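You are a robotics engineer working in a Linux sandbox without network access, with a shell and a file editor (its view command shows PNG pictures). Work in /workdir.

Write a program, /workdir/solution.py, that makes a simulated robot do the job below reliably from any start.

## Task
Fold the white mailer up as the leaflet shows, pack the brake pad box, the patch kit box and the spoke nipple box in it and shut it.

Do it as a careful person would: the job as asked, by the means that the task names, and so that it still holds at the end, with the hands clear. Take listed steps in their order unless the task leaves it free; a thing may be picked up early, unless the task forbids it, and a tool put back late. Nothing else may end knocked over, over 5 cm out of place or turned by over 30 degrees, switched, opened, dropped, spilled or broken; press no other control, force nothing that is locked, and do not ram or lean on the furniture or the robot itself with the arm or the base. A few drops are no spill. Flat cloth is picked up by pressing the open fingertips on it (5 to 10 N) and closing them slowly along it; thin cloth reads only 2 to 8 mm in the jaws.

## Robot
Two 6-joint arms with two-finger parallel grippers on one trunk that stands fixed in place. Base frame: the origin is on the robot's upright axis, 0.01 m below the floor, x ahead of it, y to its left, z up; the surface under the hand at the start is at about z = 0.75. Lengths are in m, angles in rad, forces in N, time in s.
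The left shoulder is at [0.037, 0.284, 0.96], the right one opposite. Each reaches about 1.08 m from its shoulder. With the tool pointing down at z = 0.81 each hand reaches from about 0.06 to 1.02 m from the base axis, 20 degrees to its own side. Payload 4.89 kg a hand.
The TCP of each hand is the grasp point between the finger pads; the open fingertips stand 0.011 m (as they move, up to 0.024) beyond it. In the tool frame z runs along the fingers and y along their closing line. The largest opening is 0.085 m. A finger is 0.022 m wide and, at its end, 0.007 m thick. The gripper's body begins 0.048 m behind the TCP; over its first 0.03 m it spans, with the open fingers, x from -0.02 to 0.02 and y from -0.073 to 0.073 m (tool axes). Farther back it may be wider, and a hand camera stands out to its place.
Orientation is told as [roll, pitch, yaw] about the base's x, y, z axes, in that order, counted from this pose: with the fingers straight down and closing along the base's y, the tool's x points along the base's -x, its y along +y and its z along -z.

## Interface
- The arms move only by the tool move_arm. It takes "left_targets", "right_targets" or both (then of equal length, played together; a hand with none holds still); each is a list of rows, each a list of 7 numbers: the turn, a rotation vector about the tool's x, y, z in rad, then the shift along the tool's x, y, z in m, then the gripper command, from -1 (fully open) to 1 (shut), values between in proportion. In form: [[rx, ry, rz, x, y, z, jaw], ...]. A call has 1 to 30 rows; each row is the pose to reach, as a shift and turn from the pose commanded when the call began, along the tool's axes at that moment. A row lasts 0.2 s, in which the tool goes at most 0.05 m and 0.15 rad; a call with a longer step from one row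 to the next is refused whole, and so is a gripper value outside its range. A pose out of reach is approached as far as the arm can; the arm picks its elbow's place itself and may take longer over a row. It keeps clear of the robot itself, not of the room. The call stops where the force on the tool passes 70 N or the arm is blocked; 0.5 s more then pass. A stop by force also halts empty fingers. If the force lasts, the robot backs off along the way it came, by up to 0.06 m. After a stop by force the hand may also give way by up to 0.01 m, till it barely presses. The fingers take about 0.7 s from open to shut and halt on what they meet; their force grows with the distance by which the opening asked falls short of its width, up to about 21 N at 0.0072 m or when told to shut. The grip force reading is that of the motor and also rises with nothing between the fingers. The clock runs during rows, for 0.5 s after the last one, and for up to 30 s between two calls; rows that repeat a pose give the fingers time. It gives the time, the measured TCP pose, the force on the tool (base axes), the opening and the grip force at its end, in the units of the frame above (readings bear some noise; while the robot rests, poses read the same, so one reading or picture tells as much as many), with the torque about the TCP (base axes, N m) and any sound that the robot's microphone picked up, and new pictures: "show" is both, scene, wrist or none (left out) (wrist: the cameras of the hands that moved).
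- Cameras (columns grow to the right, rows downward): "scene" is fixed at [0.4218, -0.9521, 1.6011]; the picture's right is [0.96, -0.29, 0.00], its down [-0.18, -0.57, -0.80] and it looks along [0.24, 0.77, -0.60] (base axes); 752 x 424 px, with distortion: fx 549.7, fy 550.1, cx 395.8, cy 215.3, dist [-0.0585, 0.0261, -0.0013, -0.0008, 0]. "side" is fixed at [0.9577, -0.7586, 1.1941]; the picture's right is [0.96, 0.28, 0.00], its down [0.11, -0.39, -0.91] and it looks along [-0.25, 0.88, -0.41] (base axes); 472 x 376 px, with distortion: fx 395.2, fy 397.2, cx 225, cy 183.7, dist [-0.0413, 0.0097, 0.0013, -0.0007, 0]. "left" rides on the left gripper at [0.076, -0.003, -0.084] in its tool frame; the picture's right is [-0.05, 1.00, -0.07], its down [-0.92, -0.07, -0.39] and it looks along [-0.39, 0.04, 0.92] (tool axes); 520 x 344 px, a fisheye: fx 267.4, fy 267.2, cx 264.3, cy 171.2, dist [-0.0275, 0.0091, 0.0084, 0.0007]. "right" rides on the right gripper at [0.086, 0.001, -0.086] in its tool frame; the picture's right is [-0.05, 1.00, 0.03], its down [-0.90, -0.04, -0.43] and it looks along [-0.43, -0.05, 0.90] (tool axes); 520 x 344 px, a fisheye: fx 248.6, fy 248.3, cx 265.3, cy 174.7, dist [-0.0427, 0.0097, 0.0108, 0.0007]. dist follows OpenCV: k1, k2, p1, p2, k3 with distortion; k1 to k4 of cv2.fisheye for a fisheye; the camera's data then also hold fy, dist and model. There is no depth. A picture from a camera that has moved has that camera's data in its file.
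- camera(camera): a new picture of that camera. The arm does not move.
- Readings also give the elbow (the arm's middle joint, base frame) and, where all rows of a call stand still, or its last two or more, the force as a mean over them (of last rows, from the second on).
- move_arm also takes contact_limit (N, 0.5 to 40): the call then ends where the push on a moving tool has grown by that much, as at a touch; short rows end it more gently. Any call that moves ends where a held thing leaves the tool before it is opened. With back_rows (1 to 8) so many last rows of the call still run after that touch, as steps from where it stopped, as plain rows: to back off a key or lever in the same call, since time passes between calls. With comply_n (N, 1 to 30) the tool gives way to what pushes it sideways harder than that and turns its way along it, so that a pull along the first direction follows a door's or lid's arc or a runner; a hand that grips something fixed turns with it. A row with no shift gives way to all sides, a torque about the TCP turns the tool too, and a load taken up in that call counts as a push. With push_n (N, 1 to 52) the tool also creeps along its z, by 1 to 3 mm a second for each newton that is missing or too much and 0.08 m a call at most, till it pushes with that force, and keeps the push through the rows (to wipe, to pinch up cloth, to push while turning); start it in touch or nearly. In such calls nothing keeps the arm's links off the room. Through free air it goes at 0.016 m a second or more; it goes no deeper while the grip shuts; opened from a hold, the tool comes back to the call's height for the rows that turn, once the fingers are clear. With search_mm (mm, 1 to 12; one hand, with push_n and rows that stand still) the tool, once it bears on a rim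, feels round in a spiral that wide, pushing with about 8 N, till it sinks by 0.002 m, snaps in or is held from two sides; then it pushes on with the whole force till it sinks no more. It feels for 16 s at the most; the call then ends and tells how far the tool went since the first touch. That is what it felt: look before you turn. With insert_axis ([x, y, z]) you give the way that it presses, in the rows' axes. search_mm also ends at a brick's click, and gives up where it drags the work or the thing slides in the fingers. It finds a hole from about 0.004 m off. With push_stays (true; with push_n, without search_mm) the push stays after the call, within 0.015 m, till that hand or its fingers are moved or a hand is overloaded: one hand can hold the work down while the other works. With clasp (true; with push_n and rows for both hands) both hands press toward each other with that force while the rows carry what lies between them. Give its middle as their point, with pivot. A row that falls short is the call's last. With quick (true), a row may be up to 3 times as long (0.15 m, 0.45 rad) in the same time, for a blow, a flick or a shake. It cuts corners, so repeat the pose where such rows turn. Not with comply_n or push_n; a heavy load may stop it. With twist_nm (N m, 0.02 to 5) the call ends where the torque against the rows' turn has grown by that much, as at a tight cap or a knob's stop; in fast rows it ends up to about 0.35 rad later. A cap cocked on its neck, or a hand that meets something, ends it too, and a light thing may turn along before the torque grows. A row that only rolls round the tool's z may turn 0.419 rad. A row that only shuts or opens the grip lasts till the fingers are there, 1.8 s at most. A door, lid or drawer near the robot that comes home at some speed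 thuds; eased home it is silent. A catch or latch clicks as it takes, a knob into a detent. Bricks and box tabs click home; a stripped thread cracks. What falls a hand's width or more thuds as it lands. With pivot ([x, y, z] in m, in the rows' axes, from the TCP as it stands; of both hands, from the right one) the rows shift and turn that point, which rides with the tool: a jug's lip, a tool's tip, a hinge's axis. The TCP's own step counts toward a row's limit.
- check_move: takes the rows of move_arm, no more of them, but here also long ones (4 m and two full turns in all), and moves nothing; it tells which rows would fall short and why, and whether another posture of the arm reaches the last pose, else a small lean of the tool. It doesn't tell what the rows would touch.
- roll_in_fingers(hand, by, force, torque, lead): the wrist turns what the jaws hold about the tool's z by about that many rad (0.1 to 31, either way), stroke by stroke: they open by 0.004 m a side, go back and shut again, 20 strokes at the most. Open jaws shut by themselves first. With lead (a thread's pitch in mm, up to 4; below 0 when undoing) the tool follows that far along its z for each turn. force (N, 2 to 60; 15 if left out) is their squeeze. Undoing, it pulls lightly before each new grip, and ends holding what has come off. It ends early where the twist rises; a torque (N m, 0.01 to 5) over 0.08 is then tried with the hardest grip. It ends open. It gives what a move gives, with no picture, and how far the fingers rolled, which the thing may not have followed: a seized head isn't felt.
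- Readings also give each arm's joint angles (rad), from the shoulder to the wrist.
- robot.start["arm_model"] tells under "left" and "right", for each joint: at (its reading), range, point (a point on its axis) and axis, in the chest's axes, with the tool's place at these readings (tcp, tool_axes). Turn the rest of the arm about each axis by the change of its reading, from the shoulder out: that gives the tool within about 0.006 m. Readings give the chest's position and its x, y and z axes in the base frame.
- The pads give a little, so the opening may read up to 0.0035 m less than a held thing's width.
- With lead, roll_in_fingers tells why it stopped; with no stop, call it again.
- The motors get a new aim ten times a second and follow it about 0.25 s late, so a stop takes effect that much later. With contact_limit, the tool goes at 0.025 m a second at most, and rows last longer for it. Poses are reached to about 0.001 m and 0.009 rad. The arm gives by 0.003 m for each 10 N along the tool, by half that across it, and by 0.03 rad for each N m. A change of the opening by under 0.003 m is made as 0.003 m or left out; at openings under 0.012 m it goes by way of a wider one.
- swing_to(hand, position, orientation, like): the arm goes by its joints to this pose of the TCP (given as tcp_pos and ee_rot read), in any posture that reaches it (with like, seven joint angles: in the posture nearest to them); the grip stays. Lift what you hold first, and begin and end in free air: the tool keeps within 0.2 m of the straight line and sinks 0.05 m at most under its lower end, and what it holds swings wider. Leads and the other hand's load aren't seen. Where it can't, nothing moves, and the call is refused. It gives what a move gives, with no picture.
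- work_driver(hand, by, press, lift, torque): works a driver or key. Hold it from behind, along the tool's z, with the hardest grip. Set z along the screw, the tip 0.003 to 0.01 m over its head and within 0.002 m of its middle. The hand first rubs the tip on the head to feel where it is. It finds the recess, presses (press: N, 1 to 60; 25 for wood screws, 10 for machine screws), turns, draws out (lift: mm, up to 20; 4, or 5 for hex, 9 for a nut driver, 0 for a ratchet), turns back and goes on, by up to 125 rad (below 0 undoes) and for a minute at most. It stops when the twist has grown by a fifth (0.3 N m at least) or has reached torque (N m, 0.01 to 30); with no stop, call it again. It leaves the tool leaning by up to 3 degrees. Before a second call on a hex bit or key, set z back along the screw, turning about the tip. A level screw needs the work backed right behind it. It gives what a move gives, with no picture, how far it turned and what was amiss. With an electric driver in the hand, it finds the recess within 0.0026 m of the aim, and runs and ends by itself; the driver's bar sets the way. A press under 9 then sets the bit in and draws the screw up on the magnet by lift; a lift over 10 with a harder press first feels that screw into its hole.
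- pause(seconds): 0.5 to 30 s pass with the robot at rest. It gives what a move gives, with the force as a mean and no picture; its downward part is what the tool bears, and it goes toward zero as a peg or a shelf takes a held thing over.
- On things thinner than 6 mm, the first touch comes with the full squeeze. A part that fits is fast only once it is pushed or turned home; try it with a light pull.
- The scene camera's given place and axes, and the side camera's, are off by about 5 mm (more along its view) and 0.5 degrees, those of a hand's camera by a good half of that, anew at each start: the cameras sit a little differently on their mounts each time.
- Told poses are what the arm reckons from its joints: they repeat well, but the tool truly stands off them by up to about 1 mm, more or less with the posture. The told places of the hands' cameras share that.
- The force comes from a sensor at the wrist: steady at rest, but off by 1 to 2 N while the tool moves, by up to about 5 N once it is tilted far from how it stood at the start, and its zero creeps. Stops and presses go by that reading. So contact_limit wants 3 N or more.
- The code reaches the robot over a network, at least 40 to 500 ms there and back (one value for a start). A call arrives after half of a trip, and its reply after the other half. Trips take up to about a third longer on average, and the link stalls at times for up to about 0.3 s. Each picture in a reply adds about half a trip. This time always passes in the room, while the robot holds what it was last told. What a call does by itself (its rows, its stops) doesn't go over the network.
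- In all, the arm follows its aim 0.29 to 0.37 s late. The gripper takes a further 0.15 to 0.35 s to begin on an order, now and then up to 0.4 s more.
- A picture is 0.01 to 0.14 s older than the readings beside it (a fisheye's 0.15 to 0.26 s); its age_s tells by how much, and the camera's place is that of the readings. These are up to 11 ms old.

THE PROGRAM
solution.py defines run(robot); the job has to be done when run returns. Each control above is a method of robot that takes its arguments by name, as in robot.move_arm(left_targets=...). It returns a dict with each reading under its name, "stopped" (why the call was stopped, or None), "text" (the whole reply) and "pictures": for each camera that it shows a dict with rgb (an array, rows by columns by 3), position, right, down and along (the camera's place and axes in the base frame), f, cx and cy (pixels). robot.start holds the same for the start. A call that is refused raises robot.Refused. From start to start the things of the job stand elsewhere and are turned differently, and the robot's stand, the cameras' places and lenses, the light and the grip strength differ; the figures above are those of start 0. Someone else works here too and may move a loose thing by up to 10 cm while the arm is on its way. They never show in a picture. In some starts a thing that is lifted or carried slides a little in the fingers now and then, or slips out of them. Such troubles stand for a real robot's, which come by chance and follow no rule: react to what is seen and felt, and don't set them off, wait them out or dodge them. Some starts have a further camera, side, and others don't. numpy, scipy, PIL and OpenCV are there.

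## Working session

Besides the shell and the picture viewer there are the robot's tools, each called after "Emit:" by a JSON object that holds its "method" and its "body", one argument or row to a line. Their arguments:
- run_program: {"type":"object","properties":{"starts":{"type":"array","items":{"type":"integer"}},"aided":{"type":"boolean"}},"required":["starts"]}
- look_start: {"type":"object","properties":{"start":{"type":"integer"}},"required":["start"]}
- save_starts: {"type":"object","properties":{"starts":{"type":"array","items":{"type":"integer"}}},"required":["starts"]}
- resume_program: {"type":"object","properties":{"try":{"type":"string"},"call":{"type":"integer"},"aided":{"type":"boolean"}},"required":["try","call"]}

Start 0 reads:
time: 0.0
left_tcp_pos: [0.5936, 0.1942, 0.9921]
left_ee_rot: [0.0, -0.002, -0.002]
left_contact_force: [0.2, 0.0, 0.0]
left_torque: [0.0, 0.03, 0.01]
left_finger_gap: 0.085
left_grip_force: 0.1
left_joint angles: [0.168, 0.23, 0.0, 1.705, 1.936, 1.571, 0.166]
left_elbow: [0.155, 0.3968, 1.3741]
right_tcp_pos: [0.6642, -0.2981, 1.0497]
right_ee_rot: [0.0, 0.0, 0.0]
right_contact_force: [0.1, 0.2, 0.1]
right_torque: [-0.04, 0.01, 0.0]
right_finger_gap: 0.085
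right_grip_force: 0.1
right_joint angles: [-0.021, 0.279, 0.0, 1.489, 1.768, 1.571, -0.019]
right_elbow: [0.177, -0.415, 1.368]
chest position: [-0.0001, 0.0001, 0.96]
chest axes: [[1.0, -0.0002, 0.0], [0.0002, 1.0, 0.0], [0.0, 0.0, 1.0]]
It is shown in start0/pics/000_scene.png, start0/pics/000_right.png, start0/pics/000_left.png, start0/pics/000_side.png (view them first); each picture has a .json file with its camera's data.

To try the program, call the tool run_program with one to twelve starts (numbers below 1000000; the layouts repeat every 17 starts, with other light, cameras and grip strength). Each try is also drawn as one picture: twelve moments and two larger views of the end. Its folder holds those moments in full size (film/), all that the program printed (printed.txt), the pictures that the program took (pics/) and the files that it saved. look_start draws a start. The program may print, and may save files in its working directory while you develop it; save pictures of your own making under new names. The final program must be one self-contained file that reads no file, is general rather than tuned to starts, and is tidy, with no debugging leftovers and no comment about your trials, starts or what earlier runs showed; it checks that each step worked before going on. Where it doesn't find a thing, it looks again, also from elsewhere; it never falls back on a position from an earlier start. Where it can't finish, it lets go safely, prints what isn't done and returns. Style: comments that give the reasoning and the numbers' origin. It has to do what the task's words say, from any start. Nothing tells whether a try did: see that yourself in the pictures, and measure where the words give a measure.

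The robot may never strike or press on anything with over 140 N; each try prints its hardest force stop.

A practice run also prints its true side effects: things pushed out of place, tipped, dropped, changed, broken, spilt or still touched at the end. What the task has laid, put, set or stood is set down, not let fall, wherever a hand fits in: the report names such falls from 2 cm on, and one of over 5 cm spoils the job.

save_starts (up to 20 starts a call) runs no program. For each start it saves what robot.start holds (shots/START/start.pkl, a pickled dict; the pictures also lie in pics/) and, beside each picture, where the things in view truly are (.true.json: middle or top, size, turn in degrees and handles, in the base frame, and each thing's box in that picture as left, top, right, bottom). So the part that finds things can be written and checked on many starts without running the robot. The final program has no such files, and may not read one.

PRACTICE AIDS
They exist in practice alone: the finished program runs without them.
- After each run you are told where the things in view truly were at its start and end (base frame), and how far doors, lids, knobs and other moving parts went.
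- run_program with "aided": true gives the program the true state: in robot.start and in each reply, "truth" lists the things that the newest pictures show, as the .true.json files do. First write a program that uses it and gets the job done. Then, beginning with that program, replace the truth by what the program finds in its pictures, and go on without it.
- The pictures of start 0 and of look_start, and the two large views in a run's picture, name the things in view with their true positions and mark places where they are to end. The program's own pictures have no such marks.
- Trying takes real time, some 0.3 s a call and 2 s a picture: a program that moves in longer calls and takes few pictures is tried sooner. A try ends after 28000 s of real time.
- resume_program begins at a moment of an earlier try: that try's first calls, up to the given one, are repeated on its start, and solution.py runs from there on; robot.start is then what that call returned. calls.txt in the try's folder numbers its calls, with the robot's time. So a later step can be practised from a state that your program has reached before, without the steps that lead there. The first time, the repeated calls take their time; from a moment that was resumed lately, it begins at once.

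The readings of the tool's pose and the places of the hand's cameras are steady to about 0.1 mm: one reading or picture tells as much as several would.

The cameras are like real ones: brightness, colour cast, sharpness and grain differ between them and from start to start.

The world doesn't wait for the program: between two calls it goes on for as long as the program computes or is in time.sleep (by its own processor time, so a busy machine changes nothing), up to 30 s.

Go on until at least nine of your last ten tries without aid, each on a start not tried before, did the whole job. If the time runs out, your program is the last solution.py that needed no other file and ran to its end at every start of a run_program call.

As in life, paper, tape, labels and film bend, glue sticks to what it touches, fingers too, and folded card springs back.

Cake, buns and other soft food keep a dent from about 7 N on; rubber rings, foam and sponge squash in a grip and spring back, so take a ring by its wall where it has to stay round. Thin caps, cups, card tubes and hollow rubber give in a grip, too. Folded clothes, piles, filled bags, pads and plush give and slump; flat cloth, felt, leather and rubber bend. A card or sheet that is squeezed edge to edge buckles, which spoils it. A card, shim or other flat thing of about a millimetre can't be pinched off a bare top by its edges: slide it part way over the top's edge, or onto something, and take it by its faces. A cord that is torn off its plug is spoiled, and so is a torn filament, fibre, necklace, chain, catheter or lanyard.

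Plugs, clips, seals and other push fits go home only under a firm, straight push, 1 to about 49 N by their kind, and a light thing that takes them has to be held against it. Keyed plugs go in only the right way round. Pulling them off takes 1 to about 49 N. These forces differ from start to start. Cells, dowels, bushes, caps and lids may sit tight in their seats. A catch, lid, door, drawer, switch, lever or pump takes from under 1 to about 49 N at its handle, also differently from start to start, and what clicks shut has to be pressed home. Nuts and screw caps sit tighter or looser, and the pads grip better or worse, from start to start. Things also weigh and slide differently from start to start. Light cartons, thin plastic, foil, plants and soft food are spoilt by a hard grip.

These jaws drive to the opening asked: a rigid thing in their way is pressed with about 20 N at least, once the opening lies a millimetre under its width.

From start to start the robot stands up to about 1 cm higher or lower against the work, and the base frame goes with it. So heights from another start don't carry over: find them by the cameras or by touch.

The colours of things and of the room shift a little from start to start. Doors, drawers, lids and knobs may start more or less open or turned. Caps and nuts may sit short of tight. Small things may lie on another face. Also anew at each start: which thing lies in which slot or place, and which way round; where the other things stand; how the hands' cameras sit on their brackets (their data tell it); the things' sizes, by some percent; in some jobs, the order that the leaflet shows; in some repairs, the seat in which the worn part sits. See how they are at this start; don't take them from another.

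```bash
cd /workdir && ls -laR . | head -50 && for f in start0/pics/*.json; do echo $f; cat $f; echo; done; nproc; free -g; python3 -V
```

```text
.:
total 16
drwxr-xr-x  4 agent agent 4096 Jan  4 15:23 .
drwxr-xr-x 22 root  root  4096 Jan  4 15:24 ..
drwxr-xr-x  2 agent agent 4096 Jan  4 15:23 pics
drwxr-xr-x  3 agent agent 4096 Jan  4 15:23 start0

./pics:
total 8
drwxr-xr-x 2 agent agent 4096 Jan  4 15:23 .
drwxr-xr-x 4 agent agent 4096 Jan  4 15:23 ..

./start0:
total 12
drwxr-xr-x 3 agent agent 4096 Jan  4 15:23 .
drwxr-xr-x 4 agent agent 4096 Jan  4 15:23 ..
drwxr-xr-x 2 agent agent 4096 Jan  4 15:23 pics

./start0/pics:
total 1348
drwxr-xr-x 2 agent agent   4096 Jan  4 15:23 .
drwxr-xr-x 3 agent agent   4096 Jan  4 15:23 ..
-rw-r--r-- 1 agent agent    274 Jan  1  1970 000_left.json
-rw-r--r-- 1 agent agent 254947 Jan  1  1970 000_left.png
-rw-r--r-- 1 agent agent    276 Jan  1  1970 000_right.json
-rw-r--r-- 1 agent agent 288110 Jan  1  1970 000_right.png
-rw-r--r-- 1 agent agent    279 Jan  1  1970 000_scene.json
-rw-r--r-- 1 agent agent 534162 Jan  1  1970 000_scene.png
-rw-r--r-- 1 agent agent    275 Jan  1  1970 000_side.json
-rw-r--r-- 1 agent agent 270211 Jan  1  1970 000_side.png
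start0/pics/000_left.json
{"position": [0.5181, 0.1919, 1.0765], "right": [0.0475, 0.9966, 0.0674], "down": [0.9182, -0.0702, 0.3898], "along": [0.3932, 0.0434, -0.9184], "f": 267.4, "cx": 264.3, "cy": 171.2, "fy": 267.2, "dist": [-0.0275, 0.0091, 0.0084, 0.0007], "model": "fisheye", "age_s": 0.227}
start0/pics/000_right.json
{"position": [0.579, -0.2973, 1.1367], "right": [0.0535, 0.9982, -0.0284], "down": [0.9028, -0.0362, 0.4286], "along": [0.4268, -0.0486, -0.9031], "f": 248.6, "cx": 265.3, "cy": 174.7, "fy": 248.3, "dist": [-0.0427, 0.0097, 0.0108, 0.0007], "model": "fisheye", "age_s": 0.207}
start0/pics/000_scene.json
{"position": [0.4218, -0.9521, 1.6011], "right": [0.9556, -0.2947, 0.0], "down": [-0.1756, -0.5694, -0.8031], "along": [0.2367, 0.7674, -0.5959], "f": 549.7, "cx": 395.8, "cy": 215.3, "fy": 550.1, "dist": [-0.0585, 0.0261, -0.0013, -0.0008, 0], "model": "radial", "age_s": 0.041}
start0/pics/000_side.json
{"position": [0.9577, -0.7586, 1.1941], "right": [0.961, 0.2766, 0.0], "down": [0.1122, -0.3899, -0.914], "along": [-0.2528, 0.8783, -0.4057], "f": 395.2, "cx": 225.0, "cy": 183.7, "fy": 397.2, "dist": [-0.0413, 0.0097, 0.0013, -0.0007, 0], "model": "radial", "age_s": 0.034}
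2
               total        used        free      shared  buff/cache   available
Mem:               3           0           3           0           0           3
Swap:              0           0           0
Python 3.13.15
```

View /workdir/start0/pics/000_scene.png

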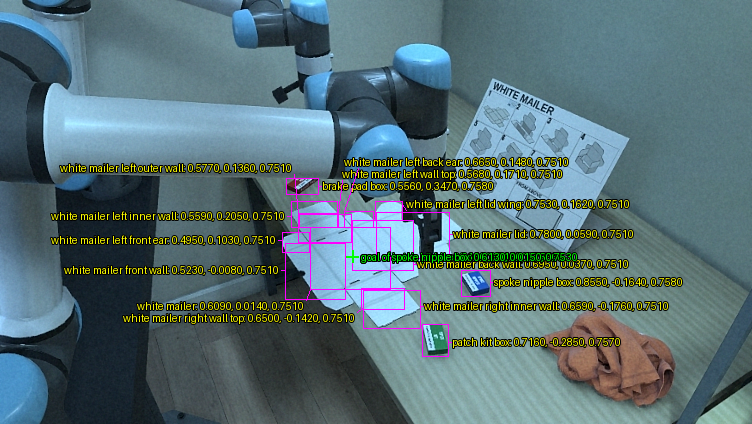

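View /workdir/start0/pics/000_right.png

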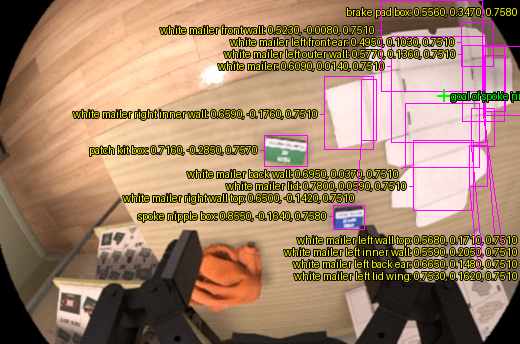

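View /workdir/start0/pics/000_left.png

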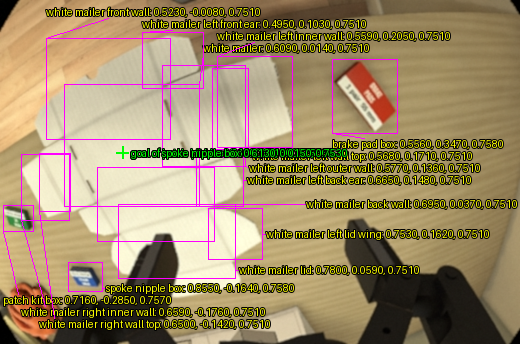

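View /workdir/start0/pics/000_side.png

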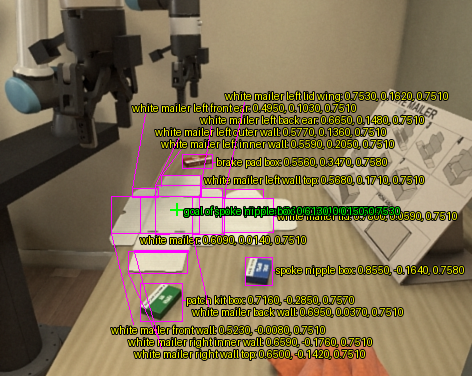

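Emit:
{"method": "save_starts", "body": {
  "starts": [0,1,2,3,4,5,6,7,8,9,10,11,12,13,14,15,16]
}}

```text
shots/0: start.pkl, pics/000_scene.true.json, pics/000_right.true.json, pics/000_left.true.json, pics/000_side.true.json
shots/1: start.pkl, pics/000_scene.true.json, pics/000_right.true.json, pics/000_left.true.json, pics/000_side.true.json
shots/2: start.pkl, pics/000_scene.true.json, pics/000_right.true.json, pics/000_left.true.json, pics/000_side.true.json
shots/3: start.pkl, pics/000_scene.true.json, pics/000_right.true.json, pics/000_left.true.json, pics/000_side.true.json
shots/4: start.pkl, pics/000_scene.true.json, pics/000_right.true.json, pics/000_left.true.json, pics/000_side.true.json
shots/5: start.pkl, pics/000_scene.true.json, pics/000_right.true.json, pics/000_left.true.json, pics/000_side.true.json
shots/6: start.pkl, pics/000_scene.true.json, pics/000_right.true.json, pics/000_left.true.json, pics/000_side.true.json
shots/7: start.pkl, pics/000_scene.true.json, pics/000_right.true.json, pics/000_left.true.json, pics/000_side.true.json
shots/8: start.pkl, pics/000_scene.true.json, pics/000_right.true.json, pics/000_left.true.json, pics/000_side.true.json
shots/9: start.pkl, pics/000_scene.true.json, pics/000_right.true.json, pics/000_left.true.json, pics/000_side.true.json
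shots/10: start.pkl, pics/000_scene.true.json, pics/000_right.true.json, pics/000_left.true.json, pics/000_side.true.json
shots/11: start.pkl, pics/000_scene.true.json, pics/000_right.true.json, pics/000_left.true.json, pics/000_side.true.json
shots/12: start.pkl, pics/000_scene.true.json, pics/000_right.true.json, pics/000_left.true.json, pics/000_side.true.json
shots/13: start.pkl, pics/000_scene.true.json, pics/000_right.true.json, pics/000_left.true.json, pics/000_side.true.json
shots/14: start.pkl, pics/000_scene.true.json, pics/000_right.true.json, pics/000_left.true.json, pics/000_side.true.json
shots/15: start.pkl, pics/000_scene.true.json, pics/000_right.true.json, pics/000_left.true.json, pics/000_side.true.json
shots/16: start.pkl, pics/000_scene.true.json, pics/000_right.true.json, pics/000_left.true.json, pics/000_side.true.json
```

```bash
cd /workdir && ls -R shots | head -40; cat shots/0/pics/*scene.true.json
```

```text
shots:
0
1
10
11
12
13
14
15
16
2
3
4
5
6
7
8
9

shots/0:
pics
start.pkl

shots/0/pics:
000_left.json
000_left.png
000_left.true.json
000_right.json
000_right.png
000_right.true.json
000_scene.json
000_scene.png
000_scene.true.json
000_side.json
000_side.png
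000_side.true.json

shots/1:
pics
start.pkl
{"time_s": 0.0, "things": [{"name": "white mailer", "centre": [0.609, 0.014, 0.751], "size": [0.186, 0.113, 0.003], "yaw": -75.0, "tilt": 0, "foot_top_z": [0.75, 0.753], "box": [310, 227, 390, 289]}, {"name": "brake pad box", "centre": [0.556, 0.347, 0.758], "size": [0.086, 0.043, 0.016], "yaw": 41.0, "tilt": 0, "foot_top_z": [0.75, 0.766], "box": [286, 178, 318, 194]}, {"name": "white mailer inside", "top": [0.613, 0.015, 0.753], "size": [0.142, 0.086], "yaw": -75.0}, {"name": "patch kit box", "centre": [0.716, -0.285, 0.757], "size": [0.065, 0.039, 0.015], "yaw": -100.0, "tilt": 0, "foot_top_z": [0.75, 0.765], "box": [422, 324, 448, 356]}, {"name": "spoke nipple box", "centre": [0.855, -0.164, 0.758], "size": [0.056, 0.041, 0.017], "yaw": -88.0, "tilt": 0, "foot_top_z": [0.75, 0.766], "box": [461, 270, 490, 296]}, {"name": "white mailer left wall top", "centre": [0.568, 0.171, 0.751], "moves": "turns", "axis": [0.97, 0.25, 0.0], "pivot": [0.569, 0.167, 0.751], "now": 0.0, "shut_open": [90.0, 0.0], "box": [299, 213, 338, 227]}, {"name": "white mailer left inner wall", "centre": [0.559, 0.205, 0.751], "handles": [[0.553, 0.229, 0.751]], "moves": "turns", "axis": [0.97, 0.25, 0.0], "pivot": [0.567, 0.174, 0.751], "now": 0.0, "shut_open": [90.0, 0.0], "box": [291, 201, 337, 227]}, {"name": "white mailer left outer wall", "centre": [0.577, 0.136, 0.751], "moves": "turns", "axis": [0.97, 0.25, 0.0], "pivot": [0.586, 0.105, 0.751], "now": -0.0, "shut_open": [90.0, 0.0], "box": [298, 214, 351, 242]}, {"name": "white mailer left back ear", "centre": [0.665, 0.148, 0.751], "handles": [[0.656, 0.166, 0.751]], "moves": "turns", "axis": [0.97, 0.25, 0.0], "pivot": [0.673, 0.124, 0.751], "now": 0.0, "shut_open": [90.0, 0.0], "box": [344, 211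, 373, 227]}, {"name": "white mailer left front ear", "centre": [0.495, 0.103, 0.751], "handles": [[0.494, 0.123, 0.751]], "moves": "turns", "axis": [0.97, 0.25, 0.0], "pivot": [0.5, 0.079, 0.751], "now": -0.0, "shut_open": [90.0, 0.0], "box": [282, 232, 309, 252]}, {"name": "white mailer left lid wing", "centre": [0.753, 0.162, 0.751], "handles": [[0.758, 0.188, 0.751]], "moves": "turns", "axis": [0.97, 0.25, 0.0], "pivot": [0.758, 0.138, 0.751], "now": 0.0, "shut_open": [90.0, 0.0], "box": [375, 201, 402, 220]}, {"name": "white mailer back wall", "centre": [0.695, 0.037, 0.751], "moves": "turns", "axis": [0.25, -0.97, 0.0], "pivot": [0.664, 0.029, 0.751], "now": -0.0, "shut_open": [90.0, 0.0], "box": [352, 220, 413, 270]}, {"name": "white mailer front wall", "centre": [0.523, -0.008, 0.751], "moves": "turns", "axis": [-0.25, 0.97, 0.0], "pivot": [0.555, 0.0, 0.751], "now": -0.0, "shut_open": [90.0, 0.0], "box": [285, 243, 345, 299]}, {"name": "white mailer right inner wall", "centre": [0.659, -0.176, 0.751], "handles": [[0.665, -0.2, 0.751]], "moves": "turns", "axis": [-0.97, -0.25, 0.0], "pivot": [0.651, -0.145, 0.751], "now": 0.0, "shut_open": [90.0, 0.0], "box": [363, 290, 420, 328]}, {"name": "white mailer lid", "centre": [0.78, 0.059, 0.751], "moves": "turns", "axis": [0.25, -0.97, 0.0], "pivot": [0.727, 0.045, 0.751], "now": -0.0, "shut_open": [90.0, 0.0], "box": [376, 212, 449, 258]}, {"name": "white mailer right wall top", "centre": [0.65, -0.142, 0.751], "moves": "turns", "axis": [-0.97, -0.25, 0.0], "pivot": [0.649, -0.139, 0.751], "now": 0.0, "shut_open": [90.0, 0.0], "box": [361, 288, 404, 309]}]}
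```

```bash
cd /workdir && cat > show.py <<'E'
import sys
from PIL import Image
# usage: show.py out scale cols files...
out=sys.argv[1]; s=float(sys.argv[2]); cols=int(sys.argv[3]); fs=sys.argv[4:]
ims=[Image.open(f).convert('RGB') for f in fs]
ims=[i.resize((int(i.width*s),int(i.height*s)),Image.LANCZOS) for i in ims]
w=max(i.width for i in ims);h=max(i.height for i in ims)
rows=(len(ims)+cols-1)//cols
o=Image.new('RGB',(w*cols,h*rows))
for k,i in enumerate(ims): o.paste(i,((k%cols)*w,(k//cols)*h))
o.save(out)
E
mkdir -p v; python3 show.py v/a.png 1.4 2 shots/0/pics/000_{scene,side,left,right}.png
python3 - <<'E'
import pickle,json,glob
d=pickle.load(open('shots/0/start.pkl','rb'))
for k,v in d.items():
    if k!='pictures': print(k,v)
print({k:list(v.keys()) for k,v in d['pictures'].items()})
seen={}
for f in glob.glob('shots/0/pics/*.true.json'):
    for t in json.load(open(f))['things']:
        t.pop('box',None); seen[t['name']]=t
for t in seen.values(): print(t)
E
```

```text
stopped None
text time: 0.0
left_tcp_pos: [0.5936, 0.1942, 0.9921]
left_ee_rot: [0.0, -0.002, -0.002]
left_contact_force: [0.2, 0.0, 0.0]
left_torque: [0.0, 0.03, 0.01]
left_finger_gap: 0.085
left_grip_force: 0.1
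left_joint angles: [0.168, 0.23, 0.0, 1.705, 1.936, 1.571, 0.166]
left_elbow: [0.155, 0.3968, 1.3741]
right_tcp_pos: [0.6642, -0.2981, 1.0497]
right_ee_rot: [0.0, 0.0, 0.0]
right_contact_force: [0.1, 0.2, 0.1]
right_torque: [-0.04, 0.01, 0.0]
right_finger_gap: 0.085
right_grip_force: 0.1
right_joint angles: [-0.021, 0.279, 0.0, 1.489, 1.768, 1.571, -0.019]
right_elbow: [0.177, -0.415, 1.368]
chest position: [-0.0001, 0.0001, 0.96]
chest axes: [[1.0, -0.0002, 0.0], [0.0002, 1.0, 0.0], [0.0, 0.0, 1.0]]
time 0.0
left_tcp_pos [0.5936, 0.1942, 0.9921]
left_ee_rot [0.0, -0.002, -0.002]
left_contact_force [0.2, 0.0, 0.0]
left_torque [0.0, 0.03, 0.01]
left_finger_gap 0.085
left_grip_force 0.1
left_joint angles [0.168, 0.23, 0.0, 1.705, 1.936, 1.571, 0.166]
left_elbow [0.155, 0.3968, 1.3741]
right_tcp_pos [0.6642, -0.2981, 1.0497]
right_ee_rot [0.0, 0.0, 0.0]
right_contact_force [0.1, 0.2, 0.1]
right_torque [-0.04, 0.01, 0.0]
right_finger_gap 0.085
right_grip_force 0.1
right_joint angles [-0.021, 0.279, 0.0, 1.489, 1.768, 1.571, -0.019]
right_elbow [0.177, -0.415, 1.368]
chest position [-0.0001, 0.0001, 0.96]
chest axes [[1.0, -0.0002, 0.0], [0.0002, 1.0, 0.0], [0.0, 0.0, 1.0]]
arm_model {'left': {'at': [0.16703, 0.23056, 0.00017, 1.70484, 1.93627, 1.57149, 0.16616], 'range': [[-2.96706, 2.96706], [-1.65806, 1.95477], [0.0, 0.0], [0.03491, 2.86234], [-1.15192, 4.76475], [-2.96706, 2.96706], [-3.05433, 3.05433]], 'point': [[0.06, 0.42, 0.0], [0.0371, 0.2839, 0.0], [0.0371, 0.2839, 0.0], [0.1546, 0.3969, 0.4138], [0.5158, 0.3361, 0.274], [0.4946, 0.2108, 0.274], [0.5934, 0.1943, 0.1741]], 'axis': [[0.0, 0.0, -1.0], [0.1662, 0.9861, 0.0], [0.0, 0.0, 0.0], [0.1662, 0.9861, 0.0], [-0.1662, -0.9861, 0.0], [0.9861, -0.1662, 0.0009], [-0.001, -0.0006, 1.0]], 'slides': [False, False, False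, False, False, False, False], 'tcp': [0.5935, 0.1944, 0.032], 'tool_axes': [[-1.0, 0.0008, -0.001], [0.0008, 1.0, 0.0006], [0.001, 0.0006, -1.0]]}, 'right': {'at': [-0.02025, 0.27978, 0.0, 1.48789, 1.76749, 1.5701, -0.0199], 'range': [[-2.96706, 2.96706], [-1.65806, 1.95477], [0.0, 0.0], [0.03491, 2.86234], [-1.15192, 4.76475], [-2.96706, 2.96706], [-3.05433, 3.05433]], 'point': [[0.06, -0.42, 0.0], [0.0628, -0.282, 0.0], [0.0628, -0.282, 0.0], [0.1775, -0.4154, 0.4085], [0.5618, -0.4232, 0.3317], [0.5644, -0.2962, 0.3317], [0.6644, -0.2981, 0.2317]], 'axis': [[0.0, 0.0, 1.0], [0.0202, 0.9998, 0.0], [0.0, 0.0, 0.0], [0.0202, 0.9998, 0.0], [-0.0202, -0.9998, 0.0], [-0.9998, 0.0202, 0.0003], [-0.0003, 0.0007, -1.0]], 'slides': [False, False, False, False, False, False, False], 'tcp': [0.6643, -0.298, 0.0897], 'tool_axes': [[-1.0, 0.0003, 0.0003], [0.0003, 1.0, 0.0007], [-0.0003, 0.0007, -1.0]]}}
{'scene': ['position', 'right', 'down', 'along', 'f', 'cx', 'cy', 'fy', 'dist', 'model', 'age_s', 'rgb'], 'right': ['position', 'right', 'down', 'along', 'f', 'cx', 'cy', 'fy', 'dist', 'model', 'age_s', 'rgb'], 'left': ['position', 'right', 'down', 'along', 'f', 'cx', 'cy', 'fy', 'dist', 'model', 'age_s', 'rgb'], 'side': ['position', 'right', 'down', 'along', 'f', 'cx', 'cy', 'fy', 'dist', 'model', 'age_s', 'rgb']}
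{'name': 'white mailer', 'centre': [0.609, 0.014, 0.751], 'size': [0.186, 0.113, 0.003], 'yaw': -75.0, 'tilt': 0, 'foot_top_z': [0.75, 0.753]}
{'name': 'brake pad box', 'centre': [0.556, 0.347, 0.758], 'size': [0.086, 0.043, 0.016], 'yaw': 41.0, 'tilt': 0, 'foot_top_z': [0.75, 0.766]}
{'name': 'white mailer inside', 'top': [0.613, 0.015, 0.753], 'size': [0.142, 0.086], 'yaw': -75.0}
{'name': 'patch kit box', 'centre': [0.716, -0.285, 0.757], 'size': [0.065, 0.039, 0.015], 'yaw': -100.0, 'tilt': 0, 'foot_top_z': [0.75, 0.765]}
{'name': 'spoke nipple box', 'centre': [0.855, -0.164, 0.758], 'size': [0.056, 0.041, 0.017], 'yaw': -88.0, 'tilt': 0, 'foot_top_z': [0.75, 0.766]}
{'name': 'white mailer left wall top', 'centre': [0.568, 0.171, 0.751], 'moves': 'turns', 'axis': [0.97, 0.25, 0.0], 'pivot': [0.569, 0.167, 0.751], 'now': 0.0, 'shut_open': [90.0, 0.0]}
{'name': 'white mailer left inner wall', 'centre': [0.559, 0.205, 0.751], 'handles': [[0.553, 0.229, 0.751]], 'moves': 'turns', 'axis': [0.97, 0.25, 0.0], 'pivot': [0.567, 0.174, 0.751], 'now': 0.0, 'shut_open': [90.0, 0.0]}
{'name': 'white mailer left outer wall', 'centre': [0.577, 0.136, 0.751], 'moves': 'turns', 'axis': [0.97, 0.25, 0.0], 'pivot': [0.586, 0.105, 0.751], 'now': -0.0, 'shut_open': [90.0, 0.0]}
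{'name': 'white mailer left back ear', 'centre': [0.665, 0.148, 0.751], 'handles': [[0.656, 0.166, 0.751]], 'moves': 'turns', 'axis': [0.97, 0.25, 0.0], 'pivot': [0.673, 0.124, 0.751], 'now': 0.0, 'shut_open': [90.0, 0.0]}
{'name': 'white mailer left front ear', 'centre': [0.495, 0.103, 0.751], 'handles': [[0.494, 0.123, 0.751]], 'moves': 'turns', 'axis': [0.97, 0.25, 0.0], 'pivot': [0.5, 0.079, 0.751], 'now': -0.0, 'shut_open': [90.0, 0.0]}
{'name': 'white mailer left lid wing', 'centre': [0.753, 0.162, 0.751], 'handles': [[0.758, 0.188, 0.751]], 'moves': 'turns', 'axis': [0.97, 0.25, 0.0], 'pivot': [0.758, 0.138, 0.751], 'now': 0.0, 'shut_open': [90.0, 0.0]}
{'name': 'white mailer back wall', 'centre': [0.695, 0.037, 0.751], 'moves': 'turns', 'axis': [0.25, -0.97, 0.0], 'pivot': [0.664, 0.029, 0.751], 'now': -0.0, 'shut_open': [90.0, 0.0]}
{'name': 'white mailer front wall', 'centre': [0.523, -0.008, 0.751], 'moves': 'turns', 'axis': [-0.25, 0.97, 0.0], 'pivot': [0.555, 0.0, 0.751], 'now': -0.0, 'shut_open': [90.0, 0.0]}
{'name': 'white mailer right inner wall', 'centre': [0.659, -0.176, 0.751], 'handles': [[0.665, -0.2, 0.751]], 'moves': 'turns', 'axis': [-0.97, -0.25, 0.0], 'pivot': [0.651, -0.145, 0.751], 'now': 0.0, 'shut_open': [90.0, 0.0]}
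{'name': 'white mailer lid', 'centre': [0.78, 0.059, 0.751], 'moves': 'turns', 'axis': [0.25, -0.97, 0.0], 'pivot': [0.727, 0.045, 0.751], 'now': -0.0, 'shut_open': [90.0, 0.0]}
{'name': 'white mailer right wall top', 'centre': [0.65, -0.142, 0.751], 'moves': 'turns', 'axis': [-0.97, -0.25, 0.0], 'pivot': [0.649, -0.139, 0.751], 'now': 0.0, 'shut_open': [90.0, 0.0]}
```

View /workdir/v/a.png

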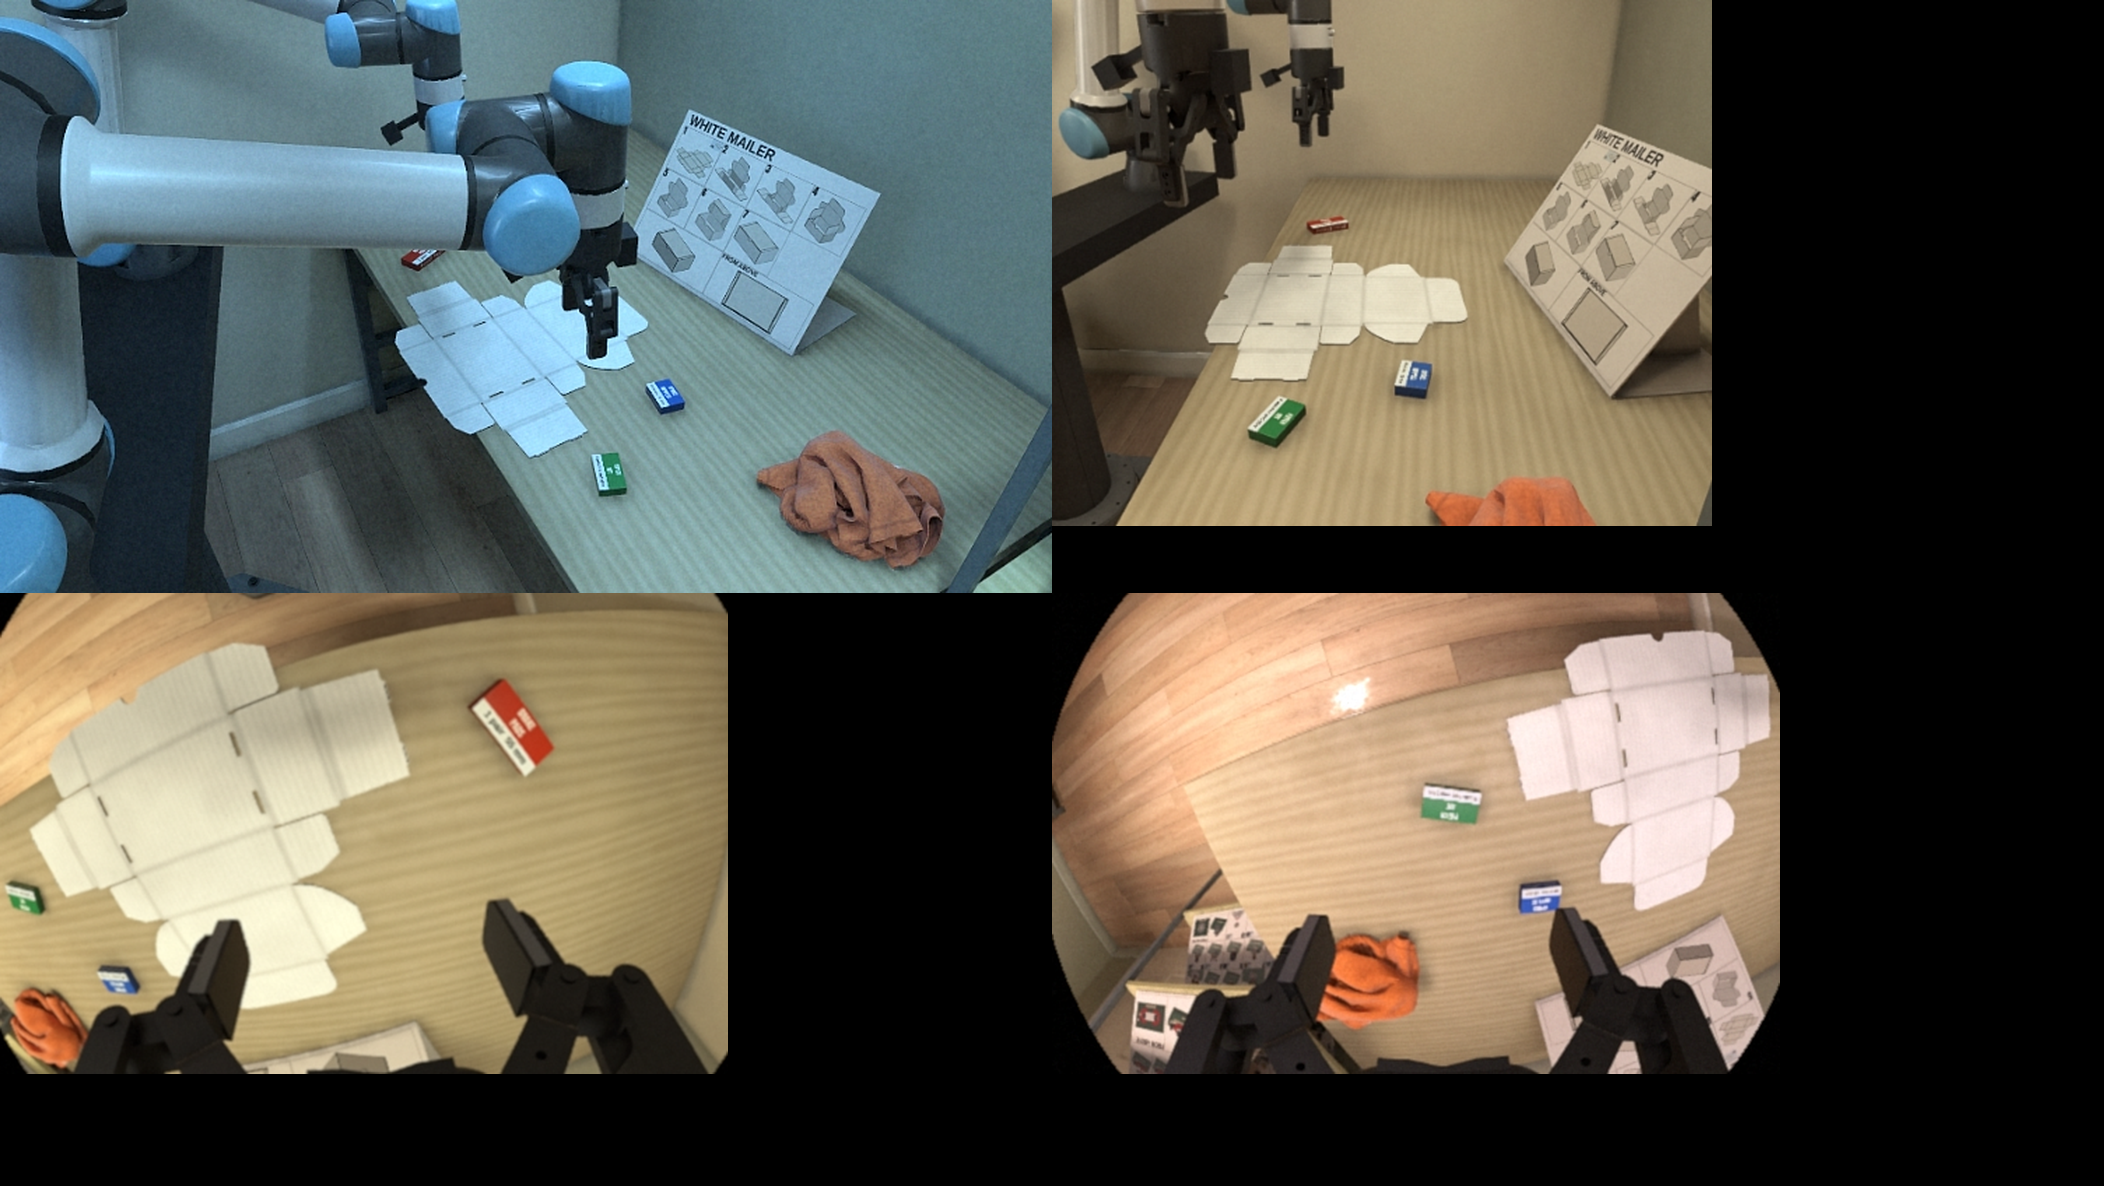

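```bash
cd /workdir && python3 show.py v/a.png 0.66 4 $(for i in $(seq 1 16); do echo shots/$i/pics/000_scene.png; done)
python3 - <<'E'
import pickle,json,glob
import numpy as np
names=set()
for s in range(17):
    d=pickle.load(open(f'shots/{s}/start.pkl','rb'))
    seen={}
    for f in glob.glob(f'shots/{s}/pics/*.true.json'):
        for t in json.load(open(f))['things']:
            t.pop('box',None); seen[t['name']]=t
    names|=set(seen)
    m=seen['white mailer']
    print(s,m['centre'],m['size'],m['yaw'],seen.get('white mailer inside',{}).get('size'),d['left_tcp_pos'],d['right_tcp_pos'],list(d['pictures']))
    for n in ['brake pad box','patch kit box','spoke nipple box']:
        if n in seen: print('    ',n,seen[n]['centre'],seen[n]['size'],seen[n]['yaw'],seen[n]['tilt'])
print(sorted(names))
E
```

```text
0 [0.609, 0.014, 0.751] [0.186, 0.113, 0.003] -75.0 [0.142, 0.086] [0.5936, 0.1942, 0.9921] [0.6642, -0.2981, 1.0497] ['scene', 'right', 'left', 'side']
     brake pad box [0.556, 0.347, 0.758] [0.086, 0.043, 0.016] 41.0 0
     patch kit box [0.716, -0.285, 0.757] [0.065, 0.039, 0.015] -100.0 0
     spoke nipple box [0.855, -0.164, 0.758] [0.056, 0.041, 0.017] -88.0 0
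1 [0.626, 0.003, 0.736] [0.186, 0.113, 0.003] -104.0 [0.142, 0.086] [0.5439, 0.1334, 1.032] [0.7059, -0.2884, 0.9976] ['scene', 'right', 'left', 'side']
     brake pad box [0.707, 0.321, 0.742] [0.078, 0.039, 0.015] 83.0 0
     patch kit box [0.574, -0.282, 0.743] [0.067, 0.04, 0.016] -117.0 0
     spoke nipple box [0.653, -0.294, 0.743] [0.059, 0.043, 0.016] -92.0 0
2 [0.648, 0.001, 0.74] [0.186, 0.113, 0.003] -100.0 [0.142, 0.086] [0.6055, 0.2198, 0.9995] [0.6231, -0.2478, 1.0397] ['scene', 'right', 'left', 'side']
     brake pad box [0.713, 0.372, 0.747] [0.076, 0.038, 0.015] -127.0 0
     patch kit box [0.642, -0.34, 0.747] [0.071, 0.043, 0.015] -108.0 0
     spoke nipple box [0.78, -0.285, 0.747] [0.056, 0.04, 0.017] -105.0 0
3 [0.581, 0.047, 0.738] [0.186, 0.113, 0.003] -93.0 [0.142, 0.086] [0.6738, 0.3065, 1.0628] [0.6235, -0.2608, 1.071] ['scene', 'right', 'left', 'side']
     brake pad box [0.728, 0.329, 0.745] [0.078, 0.039, 0.016] 144.0 0
     patch kit box [0.55, -0.243, 0.745] [0.068, 0.041, 0.016] -144.0 0
     spoke nipple box [0.624, -0.326, 0.745] [0.053, 0.038, 0.016] -118.0 0
4 [0.434, -0.068, 0.742] [0.186, 0.113, 0.003] -108.0 [0.142, 0.086] [0.6084, 0.1121, 0.9902] [0.5736, -0.3798, 0.9922] ['scene', 'right', 'left', 'side']
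     brake pad box [0.454, 0.364, 0.748] [0.085, 0.043, 0.016] -168.0 0
     patch kit box [0.438, -0.323, 0.748] [0.065, 0.039, 0.016] -99.0 0
     spoke nipple box [0.579, -0.305, 0.749] [0.053, 0.038, 0.017] -84.0 0
5 [0.646, -0.029, 0.745] [0.186, 0.113, 0.003] -109.0 [0.142, 0.086] [0.6721, 0.1785, 0.9817] [0.6387, -0.431, 1.0271] ['scene', 'right', 'left', 'side']
     brake pad box [0.636, 0.342, 0.752] [0.081, 0.041, 0.016] 27.0 0
     patch kit box [0.664, -0.325, 0.751] [0.067, 0.04, 0.015] -103.0 0
     spoke nipple box [0.771, -0.307, 0.752] [0.057, 0.041, 0.017] -95.0 0
6 [0.734, 0.07, 0.74] [0.186, 0.113, 0.003] -107.0 [0.142, 0.086] [0.567, 0.1777, 0.9917] [0.5316, -0.1775, 1.038] ['scene', 'right', 'left', 'side']
     brake pad box [0.689, 0.392, 0.747] [0.086, 0.043, 0.016] -142.0 0
     patch kit box [0.754, -0.305, 0.747] [0.071, 0.042, 0.017] -79.0 0
     spoke nipple box [0.828, -0.284, 0.747] [0.056, 0.04, 0.016] -69.0 0
7 [0.395, -0.101, 0.744] [0.186, 0.113, 0.003] -58.0 [0.142, 0.086] [0.5967, 0.0858, 1.0045] [0.4716, -0.3807, 1.0591] ['scene', 'right', 'left', 'side']
     brake pad box [0.42, 0.211, 0.75] [0.076, 0.038, 0.016] -86.0 0
     patch kit box [0.381, -0.386, 0.751] [0.075, 0.045, 0.017] -85.0 0
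     spoke nipple box [0.473, -0.386, 0.75] [0.059, 0.043, 0.016] -131.0 0
8 [0.704, 0.06, 0.744] [0.186, 0.113, 0.003] -99.0 [0.142, 0.086] [0.5191, 0.2116, 0.9809] [0.6679, -0.2532, 1.0561] ['scene', 'right', 'left', 'side']
     brake pad box [0.871, 0.329, 0.751] [0.083, 0.042, 0.016] -3.0 0
     patch kit box [0.562, -0.2, 0.75] [0.075, 0.045, 0.015] -128.0 0
     spoke nipple box [0.661, -0.278, 0.751] [0.057, 0.041, 0.016] -135.0 0
9 [0.372, -0.033, 0.742] [0.186, 0.113, 0.003] -94.0 [0.142, 0.086] [0.5337, 0.1722, 0.9863] [0.615, -0.3176, 0.9979] ['scene', 'right', 'left', 'side']
     brake pad box [0.349, 0.379, 0.749] [0.08, 0.04, 0.017] 102.0 0
     patch kit box [0.448, -0.253, 0.749] [0.072, 0.043, 0.016] -88.0 0
     spoke nipple box [0.556, -0.275, 0.749] [0.052, 0.038, 0.016] -67.0 0
10 [0.377, 0.022, 0.742] [0.186, 0.113, 0.003] -54.0 [0.142, 0.086] [0.5534, 0.2422, 1.0038] [0.6751, -0.2714, 1.0071] ['scene', 'right', 'left', 'side']
     brake pad box [0.361, 0.431, 0.749] [0.086, 0.043, 0.017] -29.0 0
     patch kit box [0.435, -0.257, 0.749] [0.076, 0.045, 0.016] -90.0 0
     spoke nipple box [0.528, -0.222, 0.749] [0.055, 0.04, 0.017] -95.0 0
11 [0.602, -0.002, 0.74] [0.186, 0.113, 0.003] -80.0 [0.142, 0.086] [0.6346, 0.189, 1.0261] [0.6664, -0.2839, 1.0447] ['scene', 'right', 'left', 'side']
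     brake pad box [0.603, 0.356, 0.747] [0.084, 0.042, 0.016] -73.0 0
     patch kit box [0.648, -0.321, 0.747] [0.066, 0.04, 0.016] -107.0 0
     spoke nipple box [0.747, -0.316, 0.747] [0.054, 0.039, 0.016] -96.0 0
12 [0.605, -0.047, 0.75] [0.186, 0.113, 0.003] -55.0 [0.142, 0.086] [0.5366, 0.1629, 1.0653] [0.6434, -0.3484, 1.0679] ['scene', 'right', 'left', 'side']
     brake pad box [0.591, 0.289, 0.756] [0.079, 0.04, 0.015] -69.0 0
     patch kit box [0.621, -0.3, 0.757] [0.068, 0.041, 0.016] -94.0 0
     spoke nipple box [0.767, -0.333, 0.757] [0.053, 0.039, 0.015] -90.0 0
13 [0.432, 0.057, 0.732] [0.186, 0.113, 0.003] -105.0 [0.142, 0.086] [0.5215, 0.2044, 0.9632] [0.6198, -0.2392, 0.9931] ['scene', 'right', 'left', 'side']
     brake pad box [0.389, 0.396, 0.739] [0.084, 0.042, 0.017] -99.0 0
     patch kit box [0.492, -0.264, 0.738] [0.074, 0.045, 0.015] -90.0 0
     spoke nipple box [0.619, -0.265, 0.739] [0.059, 0.043, 0.017] -56.0 0
14 [0.733, -0.02, 0.749] [0.186, 0.113, 0.003] -94.0 [0.142, 0.086] [0.5406, 0.1478, 1.0716] [0.6662, -0.2755, 1.0701] ['scene', 'right', 'left', 'side']
     brake pad box [0.799, 0.28, 0.757] [0.085, 0.043, 0.017] 174.0 0
     patch kit box [0.801, -0.29, 0.756] [0.066, 0.04, 0.016] -120.0 0
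     spoke nipple box [0.881, -0.245, 0.755] [0.051, 0.037, 0.015] -109.0 0
15 [0.422, -0.029, 0.735] [0.186, 0.113, 0.003] -93.0 [0.142, 0.086] [0.5486, 0.1143, 1.0727] [0.5814, -0.4893, 1.0412] ['scene', 'right', 'left', 'side']
     brake pad box [0.532, 0.232, 0.741] [0.083, 0.041, 0.015] -41.0 0
     patch kit box [0.401, -0.374, 0.741] [0.069, 0.041, 0.015] -106.0 0
     spoke nipple box [0.504, -0.392, 0.742] [0.054, 0.039, 0.015] -113.0 0
16 [0.6, -0.004, 0.748] [0.186, 0.113, 0.003] -99.0 [0.142, 0.086] [0.529, 0.1858, 0.991] [0.6857, -0.2952, 0.9897] ['scene', 'right', 'left', 'side']
     brake pad box [0.582, 0.326, 0.754] [0.086, 0.043, 0.016] -140.0 0
     patch kit box [0.609, -0.322, 0.754] [0.073, 0.044, 0.016] -90.0 0
     spoke nipple box [0.726, -0.36, 0.754] [0.052, 0.038, 0.015] -88.0 0
['brake pad box', 'mailer leaflet', 'orange t-shirt', 'patch kit box', 'spoke nipple box', 'white mailer', 'white mailer back wall', 'white mailer front wall', 'white mailer inside', 'white mailer left back ear', 'white mailer left front ear', 'white mailer left inner wall', 'white mailer left lid wing', 'white mailer left outer wall', 'white mailer left wall top', 'white mailer lid', 'white mailer right back ear', 'white mailer right front ear', 'white mailer right inner wall', 'white mailer right lid wing', 'white mailer right outer wall', 'white mailer right wall top', 'white mailer tuck flap']
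```

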